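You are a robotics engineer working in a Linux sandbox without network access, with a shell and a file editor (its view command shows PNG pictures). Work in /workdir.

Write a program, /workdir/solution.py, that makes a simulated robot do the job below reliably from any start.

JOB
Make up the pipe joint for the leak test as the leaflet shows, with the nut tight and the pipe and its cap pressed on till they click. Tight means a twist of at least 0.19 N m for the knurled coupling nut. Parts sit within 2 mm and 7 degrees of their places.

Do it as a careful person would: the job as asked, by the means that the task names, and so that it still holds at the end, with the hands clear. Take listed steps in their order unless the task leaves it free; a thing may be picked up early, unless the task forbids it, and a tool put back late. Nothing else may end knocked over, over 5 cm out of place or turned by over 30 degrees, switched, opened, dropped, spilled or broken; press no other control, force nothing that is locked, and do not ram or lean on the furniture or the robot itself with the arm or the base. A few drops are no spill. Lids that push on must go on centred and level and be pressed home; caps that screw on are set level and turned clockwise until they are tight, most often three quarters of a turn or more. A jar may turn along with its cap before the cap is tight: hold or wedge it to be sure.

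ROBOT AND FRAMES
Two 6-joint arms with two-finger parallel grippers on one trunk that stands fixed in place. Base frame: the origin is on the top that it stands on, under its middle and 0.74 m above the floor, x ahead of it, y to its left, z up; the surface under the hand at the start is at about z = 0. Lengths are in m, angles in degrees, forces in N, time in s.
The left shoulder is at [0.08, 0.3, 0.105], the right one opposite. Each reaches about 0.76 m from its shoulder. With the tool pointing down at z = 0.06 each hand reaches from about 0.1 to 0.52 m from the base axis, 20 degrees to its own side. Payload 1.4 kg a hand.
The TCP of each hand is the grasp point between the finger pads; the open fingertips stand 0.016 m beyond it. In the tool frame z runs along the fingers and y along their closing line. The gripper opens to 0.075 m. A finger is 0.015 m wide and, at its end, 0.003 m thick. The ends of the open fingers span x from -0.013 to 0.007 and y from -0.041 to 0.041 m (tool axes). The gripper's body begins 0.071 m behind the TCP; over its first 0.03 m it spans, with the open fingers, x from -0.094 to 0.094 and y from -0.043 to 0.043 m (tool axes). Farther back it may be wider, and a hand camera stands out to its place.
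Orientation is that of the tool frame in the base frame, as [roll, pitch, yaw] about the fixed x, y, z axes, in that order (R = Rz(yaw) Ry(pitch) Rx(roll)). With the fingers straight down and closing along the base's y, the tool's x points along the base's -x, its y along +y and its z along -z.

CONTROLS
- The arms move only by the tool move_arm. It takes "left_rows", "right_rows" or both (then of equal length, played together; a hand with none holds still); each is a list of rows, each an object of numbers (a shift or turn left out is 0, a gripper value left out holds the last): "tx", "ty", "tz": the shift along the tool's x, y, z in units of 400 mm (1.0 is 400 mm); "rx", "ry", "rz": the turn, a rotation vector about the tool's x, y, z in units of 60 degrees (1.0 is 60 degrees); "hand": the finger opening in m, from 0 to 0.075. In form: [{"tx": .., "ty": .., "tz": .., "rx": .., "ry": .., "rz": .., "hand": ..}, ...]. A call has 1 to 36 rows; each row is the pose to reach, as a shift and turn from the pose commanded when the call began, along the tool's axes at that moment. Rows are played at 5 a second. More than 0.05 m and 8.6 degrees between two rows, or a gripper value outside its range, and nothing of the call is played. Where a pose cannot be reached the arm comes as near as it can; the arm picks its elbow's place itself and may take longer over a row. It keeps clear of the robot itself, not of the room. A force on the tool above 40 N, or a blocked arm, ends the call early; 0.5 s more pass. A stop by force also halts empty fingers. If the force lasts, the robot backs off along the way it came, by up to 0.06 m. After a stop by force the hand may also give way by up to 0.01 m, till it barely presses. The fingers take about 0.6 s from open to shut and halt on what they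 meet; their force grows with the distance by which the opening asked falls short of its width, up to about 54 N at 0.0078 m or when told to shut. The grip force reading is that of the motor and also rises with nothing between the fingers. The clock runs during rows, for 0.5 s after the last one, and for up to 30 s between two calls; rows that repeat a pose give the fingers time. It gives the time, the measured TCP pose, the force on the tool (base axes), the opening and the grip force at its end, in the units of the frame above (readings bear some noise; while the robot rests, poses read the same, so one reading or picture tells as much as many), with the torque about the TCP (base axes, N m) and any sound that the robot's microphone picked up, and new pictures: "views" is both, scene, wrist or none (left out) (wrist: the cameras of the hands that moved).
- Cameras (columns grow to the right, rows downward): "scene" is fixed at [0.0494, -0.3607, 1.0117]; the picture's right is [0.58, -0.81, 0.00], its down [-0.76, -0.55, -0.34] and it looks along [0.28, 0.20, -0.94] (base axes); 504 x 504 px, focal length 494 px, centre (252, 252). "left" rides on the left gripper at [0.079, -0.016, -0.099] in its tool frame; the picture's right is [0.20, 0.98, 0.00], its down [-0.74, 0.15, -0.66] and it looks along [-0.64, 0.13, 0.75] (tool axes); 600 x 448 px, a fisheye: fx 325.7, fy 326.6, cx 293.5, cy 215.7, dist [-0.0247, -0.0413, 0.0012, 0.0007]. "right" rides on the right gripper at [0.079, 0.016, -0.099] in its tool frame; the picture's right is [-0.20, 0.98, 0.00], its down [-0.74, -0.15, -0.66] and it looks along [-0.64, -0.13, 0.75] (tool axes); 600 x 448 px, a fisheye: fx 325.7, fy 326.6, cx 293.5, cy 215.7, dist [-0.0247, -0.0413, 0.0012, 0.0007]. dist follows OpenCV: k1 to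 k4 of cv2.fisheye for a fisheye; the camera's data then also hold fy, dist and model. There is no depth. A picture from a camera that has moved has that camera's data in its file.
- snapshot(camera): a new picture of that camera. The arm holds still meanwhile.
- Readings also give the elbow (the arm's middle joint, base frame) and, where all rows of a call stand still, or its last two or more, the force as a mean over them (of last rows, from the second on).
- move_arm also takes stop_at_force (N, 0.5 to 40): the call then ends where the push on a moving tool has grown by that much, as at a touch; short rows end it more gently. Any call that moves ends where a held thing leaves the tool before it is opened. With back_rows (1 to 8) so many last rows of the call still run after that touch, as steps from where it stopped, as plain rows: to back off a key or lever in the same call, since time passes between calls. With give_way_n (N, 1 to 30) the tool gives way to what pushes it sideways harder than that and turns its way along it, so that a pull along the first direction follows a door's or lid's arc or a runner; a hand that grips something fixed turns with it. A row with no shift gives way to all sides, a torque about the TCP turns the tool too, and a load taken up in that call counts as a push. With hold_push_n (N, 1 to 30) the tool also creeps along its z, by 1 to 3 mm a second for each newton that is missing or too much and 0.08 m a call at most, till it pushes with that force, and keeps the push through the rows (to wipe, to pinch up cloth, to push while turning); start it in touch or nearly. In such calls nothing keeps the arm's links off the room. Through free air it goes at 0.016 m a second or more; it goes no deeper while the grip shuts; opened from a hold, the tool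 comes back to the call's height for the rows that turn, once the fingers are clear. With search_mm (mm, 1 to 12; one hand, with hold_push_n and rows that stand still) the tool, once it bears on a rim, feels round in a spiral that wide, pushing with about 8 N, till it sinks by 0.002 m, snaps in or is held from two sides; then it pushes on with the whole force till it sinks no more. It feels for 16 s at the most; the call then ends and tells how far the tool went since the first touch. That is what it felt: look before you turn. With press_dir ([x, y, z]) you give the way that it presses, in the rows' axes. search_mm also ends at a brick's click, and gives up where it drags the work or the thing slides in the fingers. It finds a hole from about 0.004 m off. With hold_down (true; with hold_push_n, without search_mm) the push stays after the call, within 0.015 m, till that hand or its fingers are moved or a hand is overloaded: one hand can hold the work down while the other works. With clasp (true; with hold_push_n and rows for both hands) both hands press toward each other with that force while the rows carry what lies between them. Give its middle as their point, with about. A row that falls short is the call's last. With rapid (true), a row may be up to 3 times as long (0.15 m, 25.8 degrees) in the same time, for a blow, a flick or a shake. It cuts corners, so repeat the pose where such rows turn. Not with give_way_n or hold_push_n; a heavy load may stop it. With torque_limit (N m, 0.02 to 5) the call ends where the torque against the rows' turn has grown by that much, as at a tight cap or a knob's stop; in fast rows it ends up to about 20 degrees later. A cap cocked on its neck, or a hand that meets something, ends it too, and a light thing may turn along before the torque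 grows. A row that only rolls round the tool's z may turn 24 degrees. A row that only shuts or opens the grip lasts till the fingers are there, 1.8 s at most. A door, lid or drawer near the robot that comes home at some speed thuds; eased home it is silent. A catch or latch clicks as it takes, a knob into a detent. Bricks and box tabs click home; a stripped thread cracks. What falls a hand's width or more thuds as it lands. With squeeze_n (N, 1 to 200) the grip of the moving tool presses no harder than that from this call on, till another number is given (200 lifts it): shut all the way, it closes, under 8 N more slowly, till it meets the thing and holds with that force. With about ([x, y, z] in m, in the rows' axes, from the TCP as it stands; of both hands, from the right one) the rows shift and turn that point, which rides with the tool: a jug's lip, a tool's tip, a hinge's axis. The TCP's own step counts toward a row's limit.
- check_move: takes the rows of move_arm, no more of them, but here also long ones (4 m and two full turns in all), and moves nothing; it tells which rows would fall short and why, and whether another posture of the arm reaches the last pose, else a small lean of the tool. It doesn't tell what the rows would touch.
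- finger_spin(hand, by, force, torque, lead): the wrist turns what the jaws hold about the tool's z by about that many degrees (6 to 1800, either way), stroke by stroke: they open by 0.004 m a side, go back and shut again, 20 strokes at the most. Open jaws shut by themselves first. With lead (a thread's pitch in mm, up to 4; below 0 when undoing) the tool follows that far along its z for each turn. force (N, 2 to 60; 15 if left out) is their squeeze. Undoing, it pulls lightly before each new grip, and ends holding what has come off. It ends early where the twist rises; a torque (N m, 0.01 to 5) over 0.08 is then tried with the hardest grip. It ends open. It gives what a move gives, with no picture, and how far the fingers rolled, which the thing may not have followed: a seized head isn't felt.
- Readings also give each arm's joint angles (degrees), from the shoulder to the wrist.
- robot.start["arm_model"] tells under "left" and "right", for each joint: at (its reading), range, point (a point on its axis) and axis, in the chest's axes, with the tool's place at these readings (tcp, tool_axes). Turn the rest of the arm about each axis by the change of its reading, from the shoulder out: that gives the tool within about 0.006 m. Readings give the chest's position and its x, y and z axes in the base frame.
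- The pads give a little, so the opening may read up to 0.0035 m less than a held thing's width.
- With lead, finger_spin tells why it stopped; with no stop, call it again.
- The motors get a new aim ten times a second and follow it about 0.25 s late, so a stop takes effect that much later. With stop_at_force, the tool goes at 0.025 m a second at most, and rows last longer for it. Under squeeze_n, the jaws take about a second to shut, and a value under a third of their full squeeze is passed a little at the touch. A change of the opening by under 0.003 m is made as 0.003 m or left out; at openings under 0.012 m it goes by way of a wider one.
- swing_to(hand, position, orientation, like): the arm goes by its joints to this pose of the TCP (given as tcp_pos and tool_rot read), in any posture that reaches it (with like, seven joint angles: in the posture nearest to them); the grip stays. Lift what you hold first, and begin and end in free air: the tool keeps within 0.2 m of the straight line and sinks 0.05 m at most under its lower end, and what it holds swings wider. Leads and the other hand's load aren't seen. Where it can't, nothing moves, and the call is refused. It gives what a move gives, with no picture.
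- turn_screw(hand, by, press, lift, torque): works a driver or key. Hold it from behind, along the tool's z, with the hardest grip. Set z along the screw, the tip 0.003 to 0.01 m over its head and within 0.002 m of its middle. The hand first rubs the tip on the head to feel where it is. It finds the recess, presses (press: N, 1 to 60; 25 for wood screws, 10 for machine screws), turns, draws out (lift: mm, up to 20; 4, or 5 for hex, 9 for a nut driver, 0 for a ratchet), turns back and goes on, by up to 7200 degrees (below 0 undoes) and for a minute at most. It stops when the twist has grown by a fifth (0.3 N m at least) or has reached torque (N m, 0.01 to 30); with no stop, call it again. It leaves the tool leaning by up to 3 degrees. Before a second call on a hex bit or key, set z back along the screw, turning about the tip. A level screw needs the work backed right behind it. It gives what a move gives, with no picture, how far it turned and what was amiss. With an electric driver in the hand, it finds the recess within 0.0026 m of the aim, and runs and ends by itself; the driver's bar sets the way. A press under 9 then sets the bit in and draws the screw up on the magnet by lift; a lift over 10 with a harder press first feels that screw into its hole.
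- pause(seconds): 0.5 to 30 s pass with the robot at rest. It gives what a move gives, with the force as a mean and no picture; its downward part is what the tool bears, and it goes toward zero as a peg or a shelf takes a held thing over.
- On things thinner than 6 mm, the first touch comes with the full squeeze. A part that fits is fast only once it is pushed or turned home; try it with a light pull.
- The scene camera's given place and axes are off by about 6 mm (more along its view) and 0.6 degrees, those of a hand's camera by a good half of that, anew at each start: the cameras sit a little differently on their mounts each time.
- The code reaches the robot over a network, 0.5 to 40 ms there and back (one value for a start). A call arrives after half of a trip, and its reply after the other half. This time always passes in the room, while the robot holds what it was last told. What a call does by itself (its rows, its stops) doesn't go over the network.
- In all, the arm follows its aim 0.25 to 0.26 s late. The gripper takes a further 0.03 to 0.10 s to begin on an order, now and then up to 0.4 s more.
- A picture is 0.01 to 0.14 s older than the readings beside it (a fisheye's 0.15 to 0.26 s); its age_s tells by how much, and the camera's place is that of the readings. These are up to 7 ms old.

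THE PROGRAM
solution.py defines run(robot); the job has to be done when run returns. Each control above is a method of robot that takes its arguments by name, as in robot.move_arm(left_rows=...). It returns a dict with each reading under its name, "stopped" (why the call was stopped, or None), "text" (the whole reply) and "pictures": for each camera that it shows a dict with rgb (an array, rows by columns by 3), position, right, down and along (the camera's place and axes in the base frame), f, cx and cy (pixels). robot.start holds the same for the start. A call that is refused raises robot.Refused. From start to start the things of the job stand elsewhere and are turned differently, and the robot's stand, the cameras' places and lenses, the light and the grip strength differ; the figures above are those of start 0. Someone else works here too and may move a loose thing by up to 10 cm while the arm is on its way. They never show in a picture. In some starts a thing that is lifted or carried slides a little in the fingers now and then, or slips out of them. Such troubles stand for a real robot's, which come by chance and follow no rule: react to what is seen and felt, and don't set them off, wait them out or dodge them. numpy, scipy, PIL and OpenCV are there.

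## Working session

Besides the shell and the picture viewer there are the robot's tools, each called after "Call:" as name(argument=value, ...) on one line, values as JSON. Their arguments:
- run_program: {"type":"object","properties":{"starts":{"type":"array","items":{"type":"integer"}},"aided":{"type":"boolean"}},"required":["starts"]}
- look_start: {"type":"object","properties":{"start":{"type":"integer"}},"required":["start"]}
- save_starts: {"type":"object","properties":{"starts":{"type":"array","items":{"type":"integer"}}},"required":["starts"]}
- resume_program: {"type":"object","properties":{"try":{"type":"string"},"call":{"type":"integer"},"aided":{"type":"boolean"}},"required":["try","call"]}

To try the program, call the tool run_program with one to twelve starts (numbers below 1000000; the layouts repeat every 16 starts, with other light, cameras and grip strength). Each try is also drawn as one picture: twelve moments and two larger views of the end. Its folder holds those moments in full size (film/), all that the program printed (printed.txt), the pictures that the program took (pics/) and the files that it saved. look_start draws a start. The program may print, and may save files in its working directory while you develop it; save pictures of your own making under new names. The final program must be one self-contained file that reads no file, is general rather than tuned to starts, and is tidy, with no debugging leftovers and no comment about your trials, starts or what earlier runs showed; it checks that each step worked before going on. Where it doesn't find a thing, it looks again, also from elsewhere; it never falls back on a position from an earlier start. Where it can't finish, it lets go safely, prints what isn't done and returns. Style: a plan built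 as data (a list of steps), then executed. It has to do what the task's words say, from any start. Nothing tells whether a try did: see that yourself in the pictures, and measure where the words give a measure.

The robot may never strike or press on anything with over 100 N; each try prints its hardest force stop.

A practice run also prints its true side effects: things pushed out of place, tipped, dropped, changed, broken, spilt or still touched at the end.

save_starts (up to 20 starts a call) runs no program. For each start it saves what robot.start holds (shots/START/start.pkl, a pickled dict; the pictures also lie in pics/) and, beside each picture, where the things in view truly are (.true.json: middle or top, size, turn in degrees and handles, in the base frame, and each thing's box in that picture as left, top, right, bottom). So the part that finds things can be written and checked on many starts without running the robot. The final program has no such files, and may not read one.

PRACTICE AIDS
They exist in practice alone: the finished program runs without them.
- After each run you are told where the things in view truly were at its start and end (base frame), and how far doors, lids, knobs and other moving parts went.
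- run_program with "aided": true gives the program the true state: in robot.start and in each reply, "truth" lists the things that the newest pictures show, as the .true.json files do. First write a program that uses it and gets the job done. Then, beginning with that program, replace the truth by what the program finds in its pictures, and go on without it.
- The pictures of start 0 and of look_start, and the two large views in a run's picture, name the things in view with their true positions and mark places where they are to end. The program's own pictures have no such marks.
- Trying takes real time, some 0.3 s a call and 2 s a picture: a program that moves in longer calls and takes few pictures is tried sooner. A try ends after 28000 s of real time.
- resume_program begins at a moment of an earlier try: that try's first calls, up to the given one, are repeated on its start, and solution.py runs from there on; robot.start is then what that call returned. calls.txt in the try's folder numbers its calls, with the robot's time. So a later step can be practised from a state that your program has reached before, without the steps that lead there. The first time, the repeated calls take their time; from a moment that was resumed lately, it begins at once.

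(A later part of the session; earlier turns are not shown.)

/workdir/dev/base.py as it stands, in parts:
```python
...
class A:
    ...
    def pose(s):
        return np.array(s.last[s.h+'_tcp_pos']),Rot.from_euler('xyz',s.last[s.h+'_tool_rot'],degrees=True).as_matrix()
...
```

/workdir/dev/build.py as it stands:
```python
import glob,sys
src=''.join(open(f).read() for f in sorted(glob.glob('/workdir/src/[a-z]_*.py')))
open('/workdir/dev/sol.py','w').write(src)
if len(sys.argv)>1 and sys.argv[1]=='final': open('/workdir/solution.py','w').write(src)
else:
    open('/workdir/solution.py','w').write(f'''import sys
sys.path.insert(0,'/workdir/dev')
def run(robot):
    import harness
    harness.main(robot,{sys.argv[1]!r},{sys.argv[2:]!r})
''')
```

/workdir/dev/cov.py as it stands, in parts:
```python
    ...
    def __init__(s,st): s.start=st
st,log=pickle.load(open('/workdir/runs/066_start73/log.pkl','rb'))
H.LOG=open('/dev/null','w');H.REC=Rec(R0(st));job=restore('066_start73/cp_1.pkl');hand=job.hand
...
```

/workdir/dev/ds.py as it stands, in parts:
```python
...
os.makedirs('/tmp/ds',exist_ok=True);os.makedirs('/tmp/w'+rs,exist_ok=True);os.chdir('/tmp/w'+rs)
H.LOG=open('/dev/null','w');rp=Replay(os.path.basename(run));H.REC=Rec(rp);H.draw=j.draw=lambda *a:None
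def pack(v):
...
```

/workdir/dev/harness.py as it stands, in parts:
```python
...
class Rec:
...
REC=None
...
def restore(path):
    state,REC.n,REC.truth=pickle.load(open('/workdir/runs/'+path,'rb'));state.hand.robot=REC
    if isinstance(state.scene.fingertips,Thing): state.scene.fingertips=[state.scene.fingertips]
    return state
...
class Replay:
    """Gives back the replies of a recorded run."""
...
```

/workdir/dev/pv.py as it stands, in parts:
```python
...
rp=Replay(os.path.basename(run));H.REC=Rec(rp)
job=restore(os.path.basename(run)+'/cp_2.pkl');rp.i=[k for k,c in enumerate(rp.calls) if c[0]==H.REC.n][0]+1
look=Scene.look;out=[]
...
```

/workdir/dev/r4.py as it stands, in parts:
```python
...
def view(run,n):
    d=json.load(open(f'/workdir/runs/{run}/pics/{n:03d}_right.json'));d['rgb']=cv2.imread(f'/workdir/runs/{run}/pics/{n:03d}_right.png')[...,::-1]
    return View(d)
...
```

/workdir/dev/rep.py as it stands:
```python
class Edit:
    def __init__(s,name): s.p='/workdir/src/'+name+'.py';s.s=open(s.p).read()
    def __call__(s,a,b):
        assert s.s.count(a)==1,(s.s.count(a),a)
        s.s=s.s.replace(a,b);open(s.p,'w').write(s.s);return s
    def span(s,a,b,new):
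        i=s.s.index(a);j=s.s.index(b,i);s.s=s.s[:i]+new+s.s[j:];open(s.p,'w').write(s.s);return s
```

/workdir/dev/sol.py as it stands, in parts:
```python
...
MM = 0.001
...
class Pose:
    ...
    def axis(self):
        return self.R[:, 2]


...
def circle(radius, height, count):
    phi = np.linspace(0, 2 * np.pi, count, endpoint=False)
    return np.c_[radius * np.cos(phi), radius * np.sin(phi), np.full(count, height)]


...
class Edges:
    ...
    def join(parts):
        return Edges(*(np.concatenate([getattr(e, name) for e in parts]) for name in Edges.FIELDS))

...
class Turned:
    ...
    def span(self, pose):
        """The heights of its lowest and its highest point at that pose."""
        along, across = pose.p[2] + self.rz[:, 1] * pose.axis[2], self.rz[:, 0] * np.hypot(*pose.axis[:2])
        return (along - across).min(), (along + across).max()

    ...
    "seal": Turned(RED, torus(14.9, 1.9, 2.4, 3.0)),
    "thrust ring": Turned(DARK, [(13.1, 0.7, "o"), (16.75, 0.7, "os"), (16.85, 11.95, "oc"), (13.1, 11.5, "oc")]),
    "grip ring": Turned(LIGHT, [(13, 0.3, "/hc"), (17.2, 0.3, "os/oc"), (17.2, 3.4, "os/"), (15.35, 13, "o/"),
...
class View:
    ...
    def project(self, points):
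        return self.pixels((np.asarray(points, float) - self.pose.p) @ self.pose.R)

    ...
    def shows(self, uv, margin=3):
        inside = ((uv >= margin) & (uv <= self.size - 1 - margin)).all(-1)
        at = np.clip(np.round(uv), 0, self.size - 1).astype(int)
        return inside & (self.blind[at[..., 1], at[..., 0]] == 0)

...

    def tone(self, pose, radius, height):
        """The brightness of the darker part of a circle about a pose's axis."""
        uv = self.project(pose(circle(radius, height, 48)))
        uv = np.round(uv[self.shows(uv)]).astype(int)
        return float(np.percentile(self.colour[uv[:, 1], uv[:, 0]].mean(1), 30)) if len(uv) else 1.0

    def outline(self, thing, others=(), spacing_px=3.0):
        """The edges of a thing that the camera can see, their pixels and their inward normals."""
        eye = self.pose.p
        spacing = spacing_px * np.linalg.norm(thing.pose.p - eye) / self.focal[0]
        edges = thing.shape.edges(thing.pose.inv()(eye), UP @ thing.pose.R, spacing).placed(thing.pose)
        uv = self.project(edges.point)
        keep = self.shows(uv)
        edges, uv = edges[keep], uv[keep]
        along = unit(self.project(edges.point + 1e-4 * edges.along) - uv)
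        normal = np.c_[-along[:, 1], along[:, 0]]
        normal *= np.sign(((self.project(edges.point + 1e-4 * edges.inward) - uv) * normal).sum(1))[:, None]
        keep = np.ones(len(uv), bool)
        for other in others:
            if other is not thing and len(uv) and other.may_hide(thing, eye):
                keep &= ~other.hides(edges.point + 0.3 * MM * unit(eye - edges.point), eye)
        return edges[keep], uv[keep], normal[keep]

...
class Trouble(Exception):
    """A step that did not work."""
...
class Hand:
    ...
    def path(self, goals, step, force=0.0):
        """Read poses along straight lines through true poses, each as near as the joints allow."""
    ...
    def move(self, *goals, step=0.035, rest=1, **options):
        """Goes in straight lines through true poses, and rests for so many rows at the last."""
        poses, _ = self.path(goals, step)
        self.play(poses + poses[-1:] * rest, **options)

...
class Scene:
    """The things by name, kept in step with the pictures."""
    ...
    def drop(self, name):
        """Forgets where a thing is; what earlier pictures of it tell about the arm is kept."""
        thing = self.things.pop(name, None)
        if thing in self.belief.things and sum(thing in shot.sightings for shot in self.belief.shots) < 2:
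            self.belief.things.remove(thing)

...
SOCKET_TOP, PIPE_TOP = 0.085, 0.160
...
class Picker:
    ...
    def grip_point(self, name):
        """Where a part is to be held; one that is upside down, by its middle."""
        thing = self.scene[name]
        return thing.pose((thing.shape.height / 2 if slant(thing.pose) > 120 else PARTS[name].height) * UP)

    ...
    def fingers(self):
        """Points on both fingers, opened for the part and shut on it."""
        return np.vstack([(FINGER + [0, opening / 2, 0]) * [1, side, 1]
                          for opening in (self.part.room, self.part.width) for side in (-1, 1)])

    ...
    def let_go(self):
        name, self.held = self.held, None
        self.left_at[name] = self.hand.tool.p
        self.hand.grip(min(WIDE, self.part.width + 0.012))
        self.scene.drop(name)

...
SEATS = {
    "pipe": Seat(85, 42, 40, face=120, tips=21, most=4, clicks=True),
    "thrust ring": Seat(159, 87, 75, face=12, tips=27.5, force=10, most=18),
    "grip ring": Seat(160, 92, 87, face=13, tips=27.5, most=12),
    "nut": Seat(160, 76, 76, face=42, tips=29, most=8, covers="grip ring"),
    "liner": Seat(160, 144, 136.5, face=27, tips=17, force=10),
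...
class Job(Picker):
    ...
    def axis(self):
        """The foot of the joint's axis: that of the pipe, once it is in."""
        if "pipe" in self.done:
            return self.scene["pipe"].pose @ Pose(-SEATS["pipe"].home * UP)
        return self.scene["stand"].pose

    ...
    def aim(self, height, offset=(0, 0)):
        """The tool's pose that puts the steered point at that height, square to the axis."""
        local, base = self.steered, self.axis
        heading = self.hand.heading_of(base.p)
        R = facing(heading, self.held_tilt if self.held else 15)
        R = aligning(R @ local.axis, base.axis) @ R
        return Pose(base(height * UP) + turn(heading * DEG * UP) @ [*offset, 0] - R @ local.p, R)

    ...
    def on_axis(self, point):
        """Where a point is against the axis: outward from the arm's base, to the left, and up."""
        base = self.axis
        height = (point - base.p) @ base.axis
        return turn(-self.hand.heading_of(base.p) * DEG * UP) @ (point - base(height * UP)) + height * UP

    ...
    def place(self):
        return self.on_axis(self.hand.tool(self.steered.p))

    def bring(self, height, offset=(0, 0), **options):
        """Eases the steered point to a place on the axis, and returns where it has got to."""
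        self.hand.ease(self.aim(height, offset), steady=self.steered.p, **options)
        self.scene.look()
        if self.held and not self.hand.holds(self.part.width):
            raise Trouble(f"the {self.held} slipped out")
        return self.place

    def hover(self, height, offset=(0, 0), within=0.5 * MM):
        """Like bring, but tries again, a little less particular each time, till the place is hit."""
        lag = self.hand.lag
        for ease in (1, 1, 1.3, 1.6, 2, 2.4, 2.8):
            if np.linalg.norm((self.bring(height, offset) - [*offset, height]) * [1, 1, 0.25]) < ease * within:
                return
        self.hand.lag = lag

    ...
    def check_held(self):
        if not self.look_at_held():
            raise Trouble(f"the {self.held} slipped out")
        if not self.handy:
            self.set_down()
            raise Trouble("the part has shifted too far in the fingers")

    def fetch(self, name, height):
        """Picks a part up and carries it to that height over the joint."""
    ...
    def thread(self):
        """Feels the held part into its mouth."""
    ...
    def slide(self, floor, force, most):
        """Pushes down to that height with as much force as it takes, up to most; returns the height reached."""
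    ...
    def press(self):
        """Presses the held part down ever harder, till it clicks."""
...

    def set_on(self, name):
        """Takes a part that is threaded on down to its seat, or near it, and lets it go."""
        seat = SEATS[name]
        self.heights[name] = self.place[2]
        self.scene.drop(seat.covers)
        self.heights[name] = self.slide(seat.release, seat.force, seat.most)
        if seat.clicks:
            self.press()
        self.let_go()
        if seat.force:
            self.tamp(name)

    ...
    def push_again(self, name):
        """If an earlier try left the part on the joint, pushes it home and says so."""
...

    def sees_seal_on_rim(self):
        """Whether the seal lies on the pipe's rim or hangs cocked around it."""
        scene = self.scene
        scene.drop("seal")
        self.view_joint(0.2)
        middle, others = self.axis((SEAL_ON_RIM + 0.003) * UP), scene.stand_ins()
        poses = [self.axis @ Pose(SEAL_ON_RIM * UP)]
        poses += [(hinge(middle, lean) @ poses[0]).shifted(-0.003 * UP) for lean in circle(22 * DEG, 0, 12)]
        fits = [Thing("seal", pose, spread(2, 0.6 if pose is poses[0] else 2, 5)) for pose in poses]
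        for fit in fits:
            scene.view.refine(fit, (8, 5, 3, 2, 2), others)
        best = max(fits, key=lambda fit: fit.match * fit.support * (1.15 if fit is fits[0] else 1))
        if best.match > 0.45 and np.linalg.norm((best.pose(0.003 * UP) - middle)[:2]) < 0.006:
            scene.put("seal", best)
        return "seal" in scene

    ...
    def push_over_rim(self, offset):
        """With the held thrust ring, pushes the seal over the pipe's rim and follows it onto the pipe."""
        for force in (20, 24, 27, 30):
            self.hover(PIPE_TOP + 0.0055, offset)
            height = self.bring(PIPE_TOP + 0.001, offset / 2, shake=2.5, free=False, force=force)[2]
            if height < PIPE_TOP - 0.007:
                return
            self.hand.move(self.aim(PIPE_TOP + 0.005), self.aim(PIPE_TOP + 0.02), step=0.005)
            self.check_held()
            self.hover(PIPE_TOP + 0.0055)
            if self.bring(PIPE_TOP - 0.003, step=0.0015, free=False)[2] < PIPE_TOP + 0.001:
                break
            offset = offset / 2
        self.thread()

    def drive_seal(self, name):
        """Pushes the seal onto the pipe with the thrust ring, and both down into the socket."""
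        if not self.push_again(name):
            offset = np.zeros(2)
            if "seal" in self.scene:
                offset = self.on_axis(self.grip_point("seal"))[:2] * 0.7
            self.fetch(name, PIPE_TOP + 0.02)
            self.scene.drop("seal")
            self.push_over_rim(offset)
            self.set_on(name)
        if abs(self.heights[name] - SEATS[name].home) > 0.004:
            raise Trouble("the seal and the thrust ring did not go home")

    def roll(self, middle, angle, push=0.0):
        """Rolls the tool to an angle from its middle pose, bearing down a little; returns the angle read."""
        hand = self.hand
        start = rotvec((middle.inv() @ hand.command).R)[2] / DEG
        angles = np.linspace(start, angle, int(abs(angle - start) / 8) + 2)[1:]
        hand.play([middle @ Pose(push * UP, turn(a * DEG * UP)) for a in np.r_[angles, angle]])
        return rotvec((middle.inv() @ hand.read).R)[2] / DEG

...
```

View /workdir/pics/o.png

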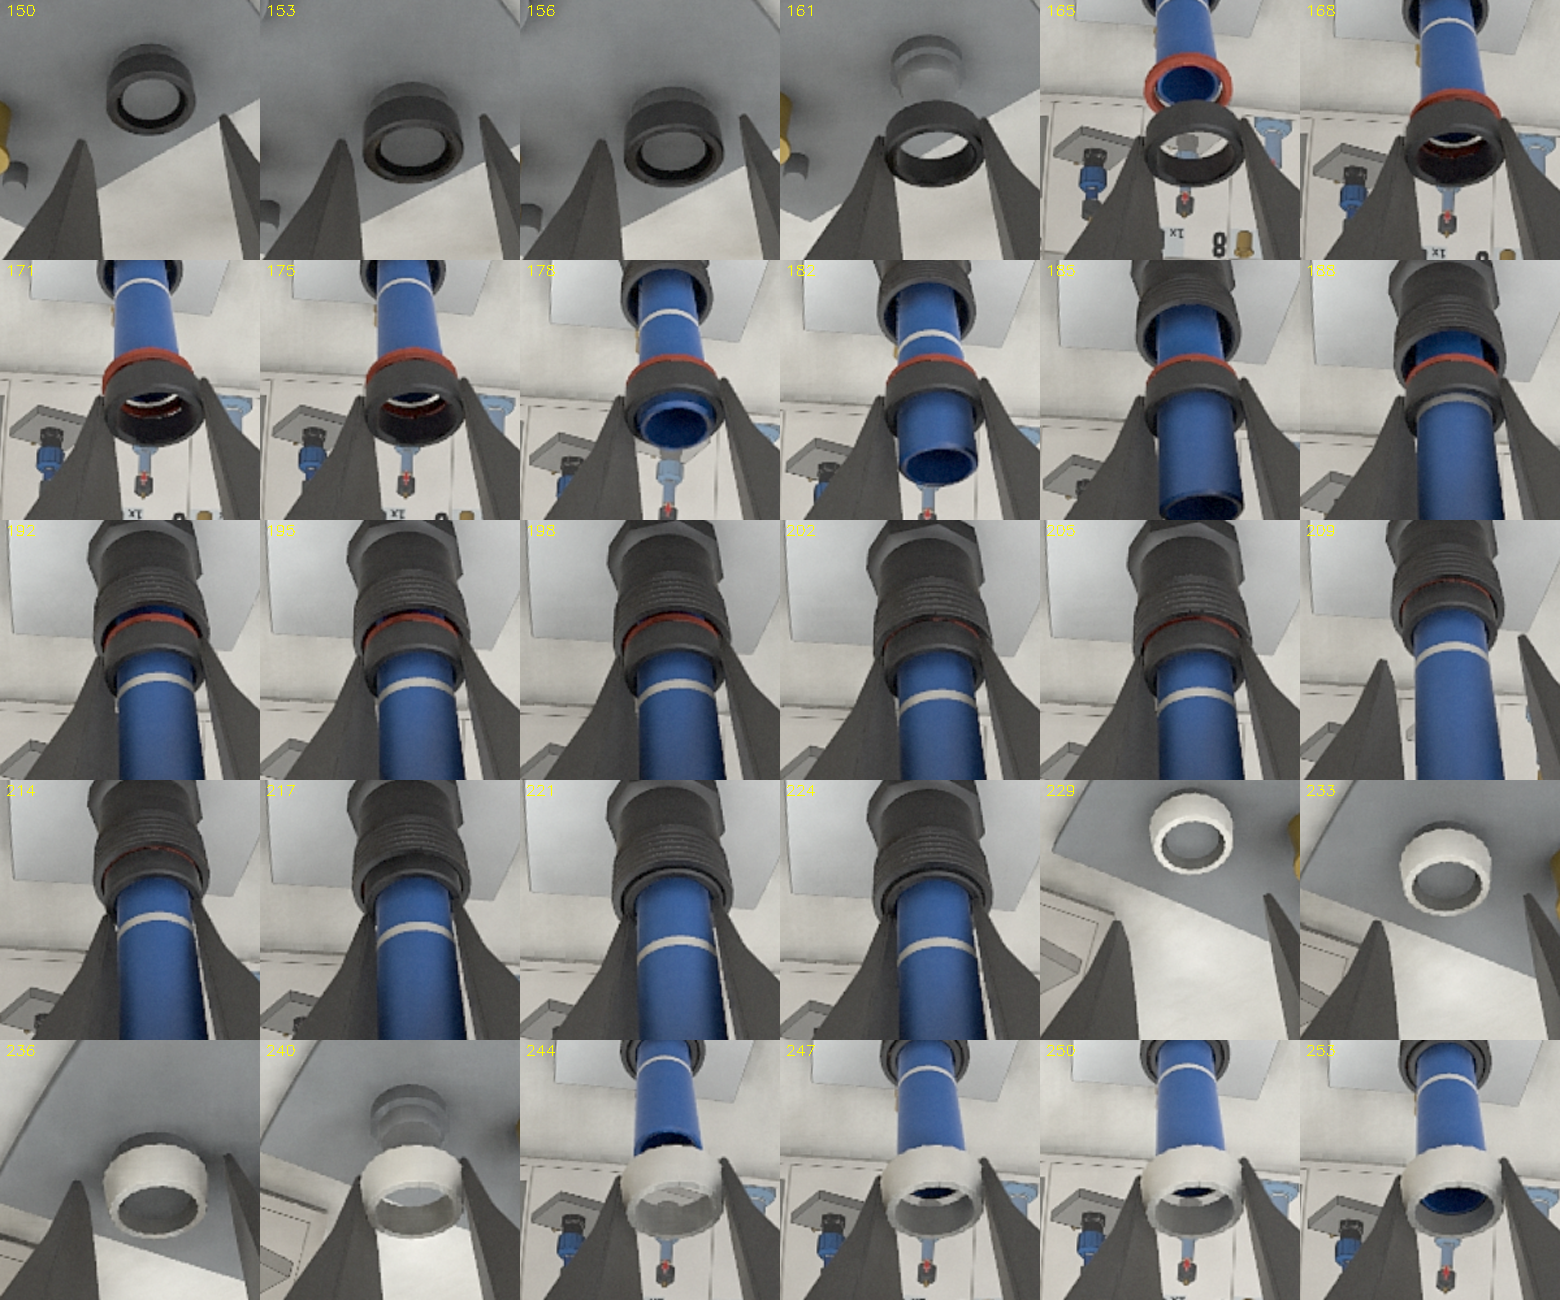

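```bash
cd /workdir/dev; cat > /tmp/e7.py <<'EOF'
import sys; sys.path.insert(0,'/workdir/dev')
import rep
E=rep.Edit('c_vision')
E.span('    def tone(self','    def outline(','''    def colours(self, points):
        """The colour at each of the points that the picture shows."""
        uv = self.project(points)
        uv = np.round(uv[self.shows(uv)]).astype(int)
        return self.colour[uv[:, 1], uv[:, 0]]

    def tone(self, pose, radius, height):
        """The brightness of the darker part of a circle about a pose's axis."""
        colours = self.colours(pose(circle(radius, height, 48)))
        return float(np.percentile(colours.mean(1), 30)) if len(colours) else 1.0

''')
E=rep.Edit('h_joint')
E.span('    def set_on(self','        if seat.clicks:\n            self.press()\n        self.let_go()','''    def draw_off(self):
        """Draws the held part up off the pipe and looks at how it lies in the fingers."""
        self.heights.pop(self.held, None)
        self.hand.move(self.aim(PIPE_TOP + 0.005), self.aim(PIPE_TOP + 0.02), step=0.005)
        self.check_held()

    def set_on(self, name):
        """Takes a part that is threaded on down to its seat, or near it, and lets it go."""
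        seat = SEATS[name]
        self.heights[name] = self.place[2]
        self.scene.drop(seat.covers)
        self.heights[name] = self.slide(seat.release, seat.force, seat.most)
        if self.heights[name] > max(PIPE_TOP, seat.release + 0.04) - 0.02:
            self.draw_off()
            raise Trouble(f"the {name} stuck at the end of the pipe")
''')
E('''    def sees_seal_on_rim(self):''','''    def shows_red(self, low, high):
        """Whether the last picture shows the seal's red around the pipe between two heights."""
        points = np.vstack([circle(0.015, height, 60) for height in np.arange(low, high, MM)])
        red, green, _ = self.scene.view.colours(self.axis(points)).T
        return (red > 1.4 * green + 0.04).sum() > 50

    def sees_seal_on_rim(self):''')
E.span('        for force in (20, 24, 27, 30):','    def roll(','''        for force in (20, 24, 27, 30):
            if "seal" not in self.scene:
                self.hover(PIPE_TOP + 0.0055)
                if self.bring(PIPE_TOP - 0.003, step=0.0015, free=False)[2] < PIPE_TOP + 0.001:
                    break
            self.scene.drop("seal")
            self.hover(PIPE_TOP + 0.0055, offset)
            if self.bring(PIPE_TOP + 0.001, offset / 2, shake=2.5, free=False, force=force)[2] < PIPE_TOP - 0.007:
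                return
            self.draw_off()
            offset = offset / 2
        self.thread()

    def drive_seal(self, name):
        """Pushes the seal onto the pipe with the thrust ring, and both down into the socket."""
        if not self.push_again(name):
            offset = self.on_axis(self.grip_point("seal"))[:2] * 0.7 if "seal" in self.scene else np.zeros(2)
            self.fetch(name, PIPE_TOP + 0.02)
            self.push_over_rim(offset)
            if not self.shows_red(SOCKET_TOP - 0.005, PIPE_TOP):
                self.draw_off()
                if not self.shows_red(SOCKET_TOP - 0.005, PIPE_TOP + 0.005):
                    self.done.remove("seal")
                raise Trouble("the seal did not show under the thrust ring")
            self.set_on(name)
        if abs(self.heights[name] - SEATS[name].home) > 0.004:
            raise Trouble("the seal and the thrust ring did not go home")
        if self.shows_red(SOCKET_TOP - 0.005, SOCKET_TOP + 0.005):
            del self.heights[name], self.left_at[name]
            raise Trouble("the thrust ring does not cover the seal")

''')
EOF
python /tmp/e7.py; python build.py j.go 0 3; mkdir -p /tmp/old; cp sol67.py /tmp/old/sol.py; cp harness.py /tmp/old/; cat > /tmp/old/rc.py <<'EOF'
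import sys,os,glob,pickle
import harness as H
from harness import *
H.LOG=open('/dev/null','w')
def count(job,low,high):
    v=job.scene.view
    p=np.vstack([circle(0.015,h,60) for h in np.arange(low,high,MM)]);uv=v.project(job.axis(p));uv=np.round(uv[v.shows(uv)]).astype(int)
    r,g,_=v.colour[uv[:,1],uv[:,0]].T
    return int((r>1.4*g+0.04).sum())
for s in sys.argv[1:]:
    run='066_start'+s
    rp=Replay(run);H.REC=Rec(rp);job=restore(run+'/cp_2.pkl');rp.i=H.REC.n;out=[]
    look=Scene.look
    def look2(sc,*a,**k):
        look(sc,*a,**k)
        if np.linalg.norm(job.place[:2])<0.01: out.append('%.0f:%d'%(job.place[2]*1e3,count(job,0.08,0.165)))
    Scene.look=look2
    try: job.drive_seal('thrust ring');out.append('END %d'%count(job,0.08,0.09))
    except Exception as e: out.append(repr(e)[:40])
    Scene.look=look
    print(s,' '.join(out),flush=True)
EOF
cd /tmp/old; export OMP_NUM_THREADS=1; (python rc.py 73 74 75 76 77 78 > o1 2>&1 &); python rc.py 79 80 81 82 83 84; sleep 3; cat o1
```

```text
79 182:669 165:304 159:142 180:675 166:505 160:337 162:407 159:321 139:340 117:325 100:272 88:164 85:92 86:110 103:102 103:109 98:101 88:0 89:0 END 0
80 178:524 166:340 165:293 165:298 166:297 160:147 180:676 165:489 166:532 166:546 160:347 161:427 160:377 154:296 151:292 138:303 125:290 109:290 94:221 89:168 88:156 88:138 104:98 105:103 105:101 99:103 99:88 99:79 99:66 98:64 85:0 88:0 END 0
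81 179:630 166:288 160:16 181:731 165:528 165:516 161:351 165:513 160:1 177:686 165:538 166:548 166:556 165:515 166:530 161:334 162:411 162:373 161:353 150:341 141:325 127:326 114:329 100:248 88:123 89:254 105:195 106:197 106:195 103:201 98:109 94:0 88:0 87:0 90:0 END 0
82 180:601 165:353 166:332 158:200 181:720 165:624 165:583 166:633 160:465 162:495 162:494 162:520 159:410 143:362 128:345 111:323 98:250 89:180 89:163 86:69 86:48 102:27 103:51 98:58 95:0 89:0 89:0 89:0 88:0 88:0 89:0 END 0
83 179:838 167:598 158:227 179:863 166:733 160:429 161:538 162:598 162:551 162:605 162:545 160:422 151:402 140:414 125:385 112:313 97:223 88:86 90:198 106:157 107:165 100:166 97:52 93:0 89:0 89:0 88:0 85:0 89:0 END 0
84 179:622 166:399 159:63 181:717 166:572 159:347 162:453 162:442 160:338 149:341 139:337 127:335 110:342 100:277 88:157 88:147 105:100 106:90 99:85 98:67 98:30 89:0 89:0 88:0 88:0 90:0 END 0
73 179:578 166:321 167:338 166:288 165:258 166:289 165:218 160:0 181:696 166:492 165:515 166:507 161:284 162:268 161:253 163:404 160:320 145:314 129:315 115:319 99:218 85:53 87:143 104:146 104:152 100:143 94:0 89:0 89:0 88:0 89:0 END 0
74 180:414 167:249 167:273 166:278 166:292 163:287 178:436 167:162 167:163 167:162 167:162 167:162 167:157 167:162 167:159 167:158 167:163 167:159 167:163 165:141 176:386 168:279 168:282 168:282 168:282 168:281 168:282 166:279 166:282 166:278 166:274 166:282 167:278 167:280 167:286 167:289 147:264 145:260 144:273 138:262 141:257 155:258 156:258 156:255 157:235 155:263 141:243 127:218 112:199 97:0 90:0 90:0 89:0 89:0 89:0 89:0 END 0
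75 181:539 166:280 166:304 166:295 144:263 137:245 119:263 105:273 90:173 88:148 87:159 103:124 101:129 99:51 98:28 91:0 89:0 89:0 87:0 89:0 END 0
76 181:620 166:280 166:335 139:233 121:220 106:193 90:124 88:103 88:97 104:76 100:78 90:0 88:0 89:0 END 0
77 179:557 166:389 165:371 165:330 158:91 180:700 166:634 166:603 160:483 162:519 162:544 160:458 138:353 115:316 97:235 92:197 84:50 85:76 102:69 97:66 88:0 88:0 END 0
```

```bash
cd /workdir; ls; ls dev | head -100; cat dev/build.py; wc -l src/*; awk 'length>120' src/* | head
```

```text
__pycache__
dev
pics
runs
shots
solution.py
src
start0
__pycache__
base.py
build.py
bundle.py
cal.py
cam.py
cov.py
dc.py
de.py
dm.py
dr.py
ds.py
errm.py
ev.py
ev2.py
fit_003_start3.pkl
fit_004_start1.pkl
fit_004_start10.pkl
fit_004_start7.pkl
fitb1.0_003_start3.pkl
fitb1.0_004_start1.pkl
fitb1.0_004_start10.pkl
fitb1.0_004_start7.pkl
fitb1.1_003_start3.pkl
fitb1.1_004_start1.pkl
fitb1.1_004_start10.pkl
fitb1.1_004_start7.pkl
fitb2.2_003_start3.pkl
fitb2.2_004_start1.pkl
fitb2.2_004_start10.pkl
fitb2.2_004_start7.pkl
harness.py
hy.py
j.py
kin.py
l2.py
lag_040_start1.pkl
lag_040_start10.pkl
lag_040_start11.pkl
lag_040_start12.pkl
lag_040_start13.pkl
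lag_040_start14.pkl
lag_040_start15.pkl
lag_040_start18.pkl
lag_040_start6.pkl
lag_040_start7.pkl
lag_040_start8.pkl
lag_040_start9.pkl
lagfit.py
ld.py
ld2.py
lg.sh
lib.py
o1.txt
o2.txt
off.py
osc.py
ov.py
p1.py
p2.py
p3.py
pc.py
pn.py
pv.py
pv2.py
pv_51_59.pkl
pv_51_60.pkl
pv_51_61.pkl
pv_51_62.pkl
pv_51_63.pkl
pv_51_64.pkl
pv_51_65.pkl
pv_51_66.pkl
pv_51_68.pkl
pv_51_69.pkl
pv_51_70.pkl
pv_52_67.pkl
pw.py
r1.py
r2.py
r3.py
r4.py
raw.py
reach.py
reach2.py
rep.py
rr.py
s1.txt
s2.txt
same.py
sheet.py
sl.py
sm.py
sol.py
sol40.py
sol46.py
sol50.py
sol51.py
sol67.py
sol76.py
import glob,sys
src=''.join(open(f).read() for f in sorted(glob.glob('/workdir/src/[a-z]_*.py')))
open('/workdir/dev/sol.py','w').write(src)
if len(sys.argv)>1 and sys.argv[1]=='final': open('/workdir/solution.py','w').write(src)
else:
    open('/workdir/solution.py','w').write(f'''import sys
sys.path.insert(0,'/workdir/dev')
def run(robot):
    import harness
    harness.main(robot,{sys.argv[1]!r},{sys.argv[2:]!r})
''')
  114 src/a_head.py
  242 src/b_shapes.py
  274 src/c_vision.py
  196 src/d_belief.py
  171 src/e_hand.py
  224 src/f_scene.py
  405 src/g_job.py
  410 src/h_joint.py
 2036 total
```

```bash
cd /workdir; diff -r dev/src78 src
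```

```text
diff -r dev/src78/c_vision.py src/c_vision.py
111a112,117
>     def colours(self, points):
>         """The colour at each of the points that the picture shows."""
>         uv = self.project(points)
>         uv = np.round(uv[self.shows(uv)]).astype(int)
>         return self.colour[uv[:, 1], uv[:, 0]]
> 
114,116c120,121
<         uv = self.project(pose(circle(radius, height, 48)))
<         uv = np.round(uv[self.shows(uv)]).astype(int)
<         return float(np.percentile(self.colour[uv[:, 1], uv[:, 0]].mean(1), 30)) if len(uv) else 1.0
---
>         colours = self.colours(pose(circle(radius, height, 48)))
>         return float(np.percentile(colours.mean(1), 30)) if len(colours) else 1.0
diff -r dev/src78/h_joint.py src/h_joint.py
149a150,155
>     def draw_off(self):
>         """Draws the held part up off the pipe and looks at how it lies in the fingers."""
>         self.heights.pop(self.held, None)
>         self.hand.move(self.aim(PIPE_TOP + 0.005), self.aim(PIPE_TOP + 0.02), step=0.005)
>         self.check_held()
> 
155a162,164
>         if self.heights[name] > max(PIPE_TOP, seat.release + 0.04) - 0.02:
>             self.draw_off()
>             raise Trouble(f"the {name} stuck at the end of the pipe")
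212a222,227
>     def shows_red(self, low, high):
>         """Whether the last picture shows the seal's red around the pipe between two heights."""
>         points = np.vstack([circle(0.015, height, 60) for height in np.arange(low, high, MM)])
>         red, green, _ = self.scene.view.colours(self.axis(points)).T
>         return (red > 1.4 * green + 0.04).sum() > 50
> 
274a290,294
>             if "seal" not in self.scene:
>                 self.hover(PIPE_TOP + 0.0055)
>                 if self.bring(PIPE_TOP - 0.003, step=0.0015, free=False)[2] < PIPE_TOP + 0.001:
>                     break
>             self.scene.drop("seal")
276,277c296
<             height = self.bring(PIPE_TOP + 0.001, offset / 2, shake=2.5, free=False, force=force)[2]
<             if height < PIPE_TOP - 0.007:
---
>             if self.bring(PIPE_TOP + 0.001, offset / 2, shake=2.5, free=False, force=force)[2] < PIPE_TOP - 0.007:
279,283c298
<             self.hand.move(self.aim(PIPE_TOP + 0.005), self.aim(PIPE_TOP + 0.02), step=0.005)
<             self.check_held()
<             self.hover(PIPE_TOP + 0.0055)
<             if self.bring(PIPE_TOP - 0.003, step=0.0015, free=False)[2] < PIPE_TOP + 0.001:
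<                 break
---
>             self.draw_off()
290,292c305
<             offset = np.zeros(2)
<             if "seal" in self.scene:
<                 offset = self.on_axis(self.grip_point("seal"))[:2] * 0.7
---
>             offset = self.on_axis(self.grip_point("seal"))[:2] * 0.7 if "seal" in self.scene else np.zeros(2)
294d306
<             self.scene.drop("seal")
295a308,312
>             if not self.shows_red(SOCKET_TOP - 0.005, PIPE_TOP):
>                 self.draw_off()
>                 if not self.shows_red(SOCKET_TOP - 0.005, PIPE_TOP + 0.005):
>                     self.done.remove("seal")
>                 raise Trouble("the seal did not show under the thrust ring")
298a316,318
>         if self.shows_red(SOCKET_TOP - 0.005, SOCKET_TOP + 0.005):
>             del self.heights[name], self.left_at[name]
>             raise Trouble("the thrust ring does not cover the seal")
```

```bash
cd /workdir; cat src/h_joint.py
```

```text
# ---------------------------------------------------------------- making up the joint

class Seat:
    """How a part goes on. Heights are those of its foot over the table (mm), forces are in N.

    It enters at mouth, leaves the fingers at release and ends at home. A tight fit needs force from the start;
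    no push is harder than most. The fingertips, opened by tips, can push on its face (mm over its foot).
    """

    def __init__(self, mouth, release, home, face, tips, force=0, most=26, clicks=False, covers=None):
        self.mouth, self.release, self.home, self.face, self.tips = np.array([mouth, release, home, face, tips]) * MM
        self.force, self.most, self.clicks, self.covers = force, most, clicks, covers


SEATS = {
    "pipe": Seat(85, 42, 40, face=120, tips=21, most=4, clicks=True),
    "thrust ring": Seat(159, 87, 75, face=12, tips=27.5, force=10, most=18),
    "grip ring": Seat(160, 92, 87, face=13, tips=27.5, most=12),
    "nut": Seat(160, 76, 76, face=42, tips=29, most=8, covers="grip ring"),
    "liner": Seat(160, 144, 136.5, face=27, tips=17, force=10),
    "cap": Seat(162, 140, 138, face=34, tips=20, most=4, clicks=True, covers="liner"),
}
SEAL_ON_RIM, NUT_DOWN = 0.1587, 0.067
# The twist on the nut as the motors read it (N m); that includes the joints' friction.
TIGHT = 0.45
# Where a part is tried against its mouth: outward from the arm's base, and to the left.
PECKS = np.array([(0, 0), (0, 0), (0.9, 0), (-0.9, 0), (0, 0.8), (0, -0.8), (1.8, 0), (-1.8, 0), (0.9, 0.8),
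                  (-0.9, -0.8), (0.9, -0.8), (-0.9, 0.8)]) * MM


class Job(Picker):
    def __init__(self, robot):
        super().__init__(robot)
        self.heights = {}  # how high the parts that are on the joint stand

    # ---- steering along the joint's axis

    @property
    def axis(self):
        """The foot of the joint's axis: that of the pipe, once it is in."""
        if "pipe" in self.done:
            return self.scene["pipe"].pose @ Pose(-SEATS["pipe"].home * UP)
        return self.scene["stand"].pose

    @property
    def steered(self):
        """In the tool frame: the foot of the held part, or else the point between the fingertips."""
        return self.scene[self.held].pose if self.held else Pose([0.004, 0, TIP], facing(0, 15).T)

    def aim(self, height, offset=(0, 0)):
        """The tool's pose that puts the steered point at that height, square to the axis."""
        local, base = self.steered, self.axis
        heading = self.hand.heading_of(base.p)
        R = facing(heading, self.held_tilt if self.held else 15)
        R = aligning(R @ local.axis, base.axis) @ R
        return Pose(base(height * UP) + turn(heading * DEG * UP) @ [*offset, 0] - R @ local.p, R)

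    def upright(self, height, tilt=0):
        """The tool's pose with the TCP at that height on the axis."""
        return Pose(self.axis(height * UP), facing(self.hand.heading_of(self.axis.p), tilt))

    def on_axis(self, point):
        """Where a point is against the axis: outward from the arm's base, to the left, and up."""
        base = self.axis
        height = (point - base.p) @ base.axis
        return turn(-self.hand.heading_of(base.p) * DEG * UP) @ (point - base(height * UP)) + height * UP

    @property
    def place(self):
        return self.on_axis(self.hand.tool(self.steered.p))

    def bring(self, height, offset=(0, 0), **options):
        """Eases the steered point to a place on the axis, and returns where it has got to."""
        self.hand.ease(self.aim(height, offset), steady=self.steered.p, **options)
        self.scene.look()
        if self.held and not self.hand.holds(self.part.width):
            raise Trouble(f"the {self.held} slipped out")
        return self.place

    def hover(self, height, offset=(0, 0), within=0.5 * MM):
        """Like bring, but tries again, a little less particular each time, till the place is hit."""
        lag = self.hand.lag
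        for ease in (1, 1, 1.3, 1.6, 2, 2.4, 2.8):
            if np.linalg.norm((self.bring(height, offset) - [*offset, height]) * [1, 1, 0.25]) < ease * within:
                return
        self.hand.lag = lag

    # ---- setting on

    def check_held(self):
        if not self.look_at_held():
            raise Trouble(f"the {self.held} slipped out")
        if not self.handy:
            self.set_down()
            raise Trouble("the part has shifted too far in the fingers")

    def fetch(self, name, height):
        """Picks a part up and carries it to that height over the joint."""
        if self.held not in (None, name):
            self.set_down()
        if not self.held:
            self.pick(name)
        self.hand.sounds = ""
        for _ in range(3):
            self.travel(self.aim(height))
            self.check_held()
            if np.linalg.norm(self.place - height * UP) < 0.01:
                break
        if self.scene["pipe" if "pipe" in self.done else "stand"].match < 0.2:
            self.done.remove("stand")
            raise Trouble("the stand is not where it was")

    def thread(self):
        """Feels the held part into its mouth."""
        seat = SEATS[self.held]
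        for count, offset in enumerate(PECKS):
            if count % 3 == 1:
                self.hand.move(self.aim(seat.mouth + 0.012), step=0.005)
                self.check_held()
            self.hover(seat.mouth + 0.003, offset)
            place = self.bring(seat.mouth - 0.006, offset, step=0.0015, free=False)
            if place[2] > seat.mouth - 0.003 and seat.force:
                place = self.bring(seat.mouth - 0.006, offset, step=0.0015, free=False, force=14)
            if place[2] < seat.mouth - 0.003:
                return
        raise Trouble(f"the {self.held} would not go on")

    def slide(self, floor, force, most):
        """Pushes down to that height with as much force as it takes, up to most; returns the height reached."""
        height = self.place[2]
        while height > floor + MM and force <= most:
            goal = max(floor, height - 0.016)
            height, before = self.bring(goal, shake=2.5, free=False, force=force)[2], height
            force = force + 4 if before - height < (before - goal) / 2 else max(0.0, min(force + 2, self.hand.force[2]))
        return self.bring(height, free=False)[2]

    def press(self):
        """Presses the held part down ever harder, till it clicks."""
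        hand, rest = self.hand, self.hand.read
        for force in (3, 6, 10, 15, 20, 25, 30, 34):
            pressing = hand.loaded(rest, force)
            hand.play(between(hand.command, pressing, 0.003, 1 * DEG) + [pressing])
            rest = Pose(np.r_[rest.p[:2], hand.read.p[2]], rest.R)
            if hand.clicked:
                break
        hand.play(between(hand.command, rest, 0.005, 2 * DEG))

    def draw_off(self):
        """Draws the held part up off the pipe and looks at how it lies in the fingers."""
        self.heights.pop(self.held, None)
        self.hand.move(self.aim(PIPE_TOP + 0.005), self.aim(PIPE_TOP + 0.02), step=0.005)
        self.check_held()

    def set_on(self, name):
        """Takes a part that is threaded on down to its seat, or near it, and lets it go."""
        seat = SEATS[name]
        self.heights[name] = self.place[2]
        self.scene.drop(seat.covers)
        self.heights[name] = self.slide(seat.release, seat.force, seat.most)
        if self.heights[name] > max(PIPE_TOP, seat.release + 0.04) - 0.02:
            self.draw_off()
            raise Trouble(f"the {name} stuck at the end of the pipe")
        if seat.clicks:
            self.press()
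        self.let_go()
        if seat.force:
            self.tamp(name)

    def tamp(self, name):
        """Pushes a part that is on the joint home with the fingertips."""
        seat = SEATS[name]
        self.hover(self.heights[name] + seat.face + 0.005, within=0.8 * MM)
        self.hand.grip(seat.tips)
        self.bring(self.heights[name] + seat.face - 0.002, step=0.002, free=False)
        height = self.slide(seat.home + seat.face, 8, 26 if seat.force else seat.most)
        if seat.clicks:
            self.press()
        self.hand.move(self.aim(height + 0.006), step=0.003)
        self.hand.grip(0.05)
        self.heights[name] = height - seat.face

    # ---- checking

    def view_joint(self, height):
        self.look_from(self.beside(self.scene["stand"].pose.p, 0.03, height, 15))

    def measure(self, name, low, high):
        """Looks for a part on the axis between two heights; returns how high it stands, or None."""
        scene, base = self.scene, self.scene["stand"].pose
        scene.drop(name)
        self.heights.pop(name, None)
        self.view_joint(max(0.2, high + SHAPES[name].height + 0.025))
        others = scene.stand_ins()
        fits = [Thing(name, base @ Pose(height * UP), spread(0.3, 3, 0.5)) for height in np.arange(low, high, 0.003)]
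        for fit in fits:
            scene.view.refine(fit, (4, 3, 2), others)
        best = max(fits, key=lambda fit: fit.match * fit.support)
        if best.match > 0.45:
            thing = scene.put(name, Thing(name, base @ Pose(base.inv()(best.pose.p) * UP), spread(0.3, 1.5, 0.4)))
            scene.refit((3, 2, 2))
            self.heights[name] = base.inv()(thing.pose.p)[2]
        return self.heights.get(name)

    def confirm(self, name, home):
        height = self.measure(name, home, home + 0.016)
        if height is None or abs(height - home) > 2.5 * MM:
            raise Trouble(f"the {name} is not in its place")

    def push_again(self, name):
        """If an earlier try left the part on the joint, pushes it home and says so."""
        seat = SEATS[name]
        if not self.held and name in self.left_at and name not in self.heights:
            self.measure(name, seat.home, seat.mouth)
        if name not in self.heights:
            return False
        self.travel(self.aim(self.heights[name] + seat.face + 0.015))
        self.tamp(name)
        return True

    def shows_red(self, low, high):
        """Whether the last picture shows the seal's red around the pipe between two heights."""
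        points = np.vstack([circle(0.015, height, 60) for height in np.arange(low, high, MM)])
        red, green, _ = self.scene.view.colours(self.axis(points)).T
        return (red > 1.4 * green + 0.04).sum() > 50

    def sees_seal_on_rim(self):
        """Whether the seal lies on the pipe's rim or hangs cocked around it."""
        scene = self.scene
        scene.drop("seal")
        self.view_joint(0.2)
        middle, others = self.axis((SEAL_ON_RIM + 0.003) * UP), scene.stand_ins()
        poses = [self.axis @ Pose(SEAL_ON_RIM * UP)]
        poses += [(hinge(middle, lean) @ poses[0]).shifted(-0.003 * UP) for lean in circle(22 * DEG, 0, 12)]
        fits = [Thing("seal", pose, spread(2, 0.6 if pose is poses[0] else 2, 5)) for pose in poses]
        for fit in fits:
            scene.view.refine(fit, (8, 5, 3, 2, 2), others)
        best = max(fits, key=lambda fit: fit.match * fit.support * (1.15 if fit is fits[0] else 1))
        if best.match > 0.45 and np.linalg.norm((best.pose(0.003 * UP) - middle)[:2]) < 0.006:
            scene.put("seal", best)
        return "seal" in scene

    # ---- the steps

    def find_stand(self, name):
        hand, scene = self.hand, self.scene
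        if not self.held:
            scene.look()
            hand.move(hand.tool.shifted(0.06 * UP), opening=WIDE)
        for n in [name, *self.done]:
            scene.drop(n)
        for lookout in LOOKOUTS[name]:
            self.look_from(self.lookout(*lookout))
            if scene.find(name):
                if "pipe" in self.done:
                    home = scene[name].pose @ Pose(SEATS["pipe"].home * UP)
                    scene.put("pipe", Thing("pipe", home, spread(3, 0.5, 0.4)))
                for view in ((0.03, 0.16, 10), (0.02, 0.15, 28), (0.02, 0.15, 15, 35)):
                    self.look_from(self.beside(scene[name].pose.p, *view))
                if scene.sees(name):
                    return
        raise Trouble("the stand was not found")

    def fit(self, name):
        seat = SEATS[name]
        if not self.push_again(name):
            self.fetch(name, seat.mouth + 0.015)
            self.thread()
            self.set_on(name)
        if seat.clicks and not self.hand.clicked:
            raise Trouble(f"the {name} did not click")
        self.confirm(name, seat.home)

    def lay_seal(self, name):
        if not self.held and name in self.left_at and self.sees_seal_on_rim():
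            return
        self.fetch(name, PIPE_TOP + 0.015)
        self.hover(PIPE_TOP + 0.002)
        self.bring(SEAL_ON_RIM - 0.3 * MM, step=0.0015, free=False)
        self.let_go()
        if not self.soft:
            self.back_off()
        if not self.sees_seal_on_rim():
            raise Trouble("the seal did not stay on the pipe")

    def push_over_rim(self, offset):
        """With the held thrust ring, pushes the seal over the pipe's rim and follows it onto the pipe."""
        for force in (20, 24, 27, 30):
            if "seal" not in self.scene:
                self.hover(PIPE_TOP + 0.0055)
                if self.bring(PIPE_TOP - 0.003, step=0.0015, free=False)[2] < PIPE_TOP + 0.001:
                    break
            self.scene.drop("seal")
            self.hover(PIPE_TOP + 0.0055, offset)
            if self.bring(PIPE_TOP + 0.001, offset / 2, shake=2.5, free=False, force=force)[2] < PIPE_TOP - 0.007:
                return
            self.draw_off()
            offset = offset / 2
        self.thread()

    def drive_seal(self, name):
        """Pushes the seal onto the pipe with the thrust ring, and both down into the socket."""
        if not self.push_again(name):
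            offset = self.on_axis(self.grip_point("seal"))[:2] * 0.7 if "seal" in self.scene else np.zeros(2)
            self.fetch(name, PIPE_TOP + 0.02)
            self.push_over_rim(offset)
            if not self.shows_red(SOCKET_TOP - 0.005, PIPE_TOP):
                self.draw_off()
                if not self.shows_red(SOCKET_TOP - 0.005, PIPE_TOP + 0.005):
                    self.done.remove("seal")
                raise Trouble("the seal did not show under the thrust ring")
            self.set_on(name)
        if abs(self.heights[name] - SEATS[name].home) > 0.004:
            raise Trouble("the seal and the thrust ring did not go home")
        if self.shows_red(SOCKET_TOP - 0.005, SOCKET_TOP + 0.005):
            del self.heights[name], self.left_at[name]
            raise Trouble("the thrust ring does not cover the seal")

    def roll(self, middle, angle, push=0.0):
        """Rolls the tool to an angle from its middle pose, bearing down a little; returns the angle read."""
        hand = self.hand
        start = rotvec((middle.inv() @ hand.command).R)[2] / DEG
        angles = np.linspace(start, angle, int(abs(angle - start) / 8) + 2)[1:]
        hand.play([middle @ Pose(push * UP, turn(a * DEG * UP)) for a in np.r_[angles, angle]])
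        return rotvec((middle.inv() @ hand.read).R)[2] / DEG

    def tighten(self, _):
        """Turns the nut clockwise, stroke by stroke, till the twist has risen."""
        hand = self.hand
        hand.move(self.upright(0.185, 12), self.upright(0.13, 5), self.upright(0.107), step=0.015, opening=WIDE)
        self.scene.look()
        hand.ease(self.upright(0.107))
        middle, stiff, tight = hand.command, 0, False
        for _ in range(12):
            hand.grip(0.066, rows=2)
            aim = angle = self.roll(middle, -80)
            hand.grip(0, rows=3)
            while aim < 75 and not tight:
                aim += 4 if hand.torque[2] > 0.14 or stiff else 20
                angle = self.roll(middle, aim, 0.004)
                stiff += hand.torque[2] > 0.3
                tight = hand.torque[2] >= TIGHT or stiff >= 7
            if tight:
                break
        self.roll(middle, angle)
        hand.grip(WIDE)
        self.roll(middle, 0)
        hand.move(self.upright(0.13, 5), self.upright(0.185, 12), step=0.015)
        if not tight:
            raise Trouble("the nut did not come tight")
        self.confirm("nut", NUT_DOWN)

    def retire(self, _=None):
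        """Takes the hand away, empty."""
        if self.held:
            self.set_down()
        self.travel(*self.raised([self.lookout(-22, 0.24, 0.23, 15)]))

    def recover(self):
        """After a trouble: leaves a part that is on the joint there, and gives up one that has gone."""
        if self.held and (self.held in self.heights or not self.look_at_held()):
            self.let_go()
        if not self.held:
            self.hand.grip(WIDE)


# ---------------------------------------------------------------- the plan

Step = namedtuple("Step", "name action text")
PLAN = [
    Step("stand", Job.find_stand, "find the stand"),
    Step("pipe", Job.fit, "press the pipe into the socket till it clicks"),
    Step("seal", Job.lay_seal, "lay the seal on the pipe"),
    Step("thrust ring", Job.drive_seal, "push the seal home with the thrust ring"),
    Step("grip ring", Job.fit, "put the grip ring on"),
    Step("nut", Job.fit, "set the nut on"),
    Step("tight nut", Job.tighten, "screw the nut tight"),
    Step("liner", Job.fit, "push the liner into the pipe"),
    Step("cap", Job.fit, "press the cap on till it clicks"),
    Step("hand", Job.retire, "take the hand away"),
]
TRIES = 4


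def execute(job, plan):
    """Does the first step that is not done, again and again; returns the steps that are left."""
    failures = Counter()
    while True:
        left = [step for step in plan if step.name not in job.done]
        if not left or failures[left[0].name] == TRIES:
            return left
        step = left[0]
        try:
            step.action(job, step.name)
            job.done.append(step.name)
        except (Trouble, job.hand.robot.Refused) as trouble:
            print(f"Trouble with the step '{step.text}': {trouble}.")
            failures[step.name] += 1
            job.recover()


def run(robot):
    job = Job(robot)
    left = execute(job, PLAN)
    if left:
        job.retire()
        print("Not done: " + "; ".join(step.text for step in left) + ".")
    else:
        print("The joint is made up: pipe and cap have clicked, and the nut is tight.")
```

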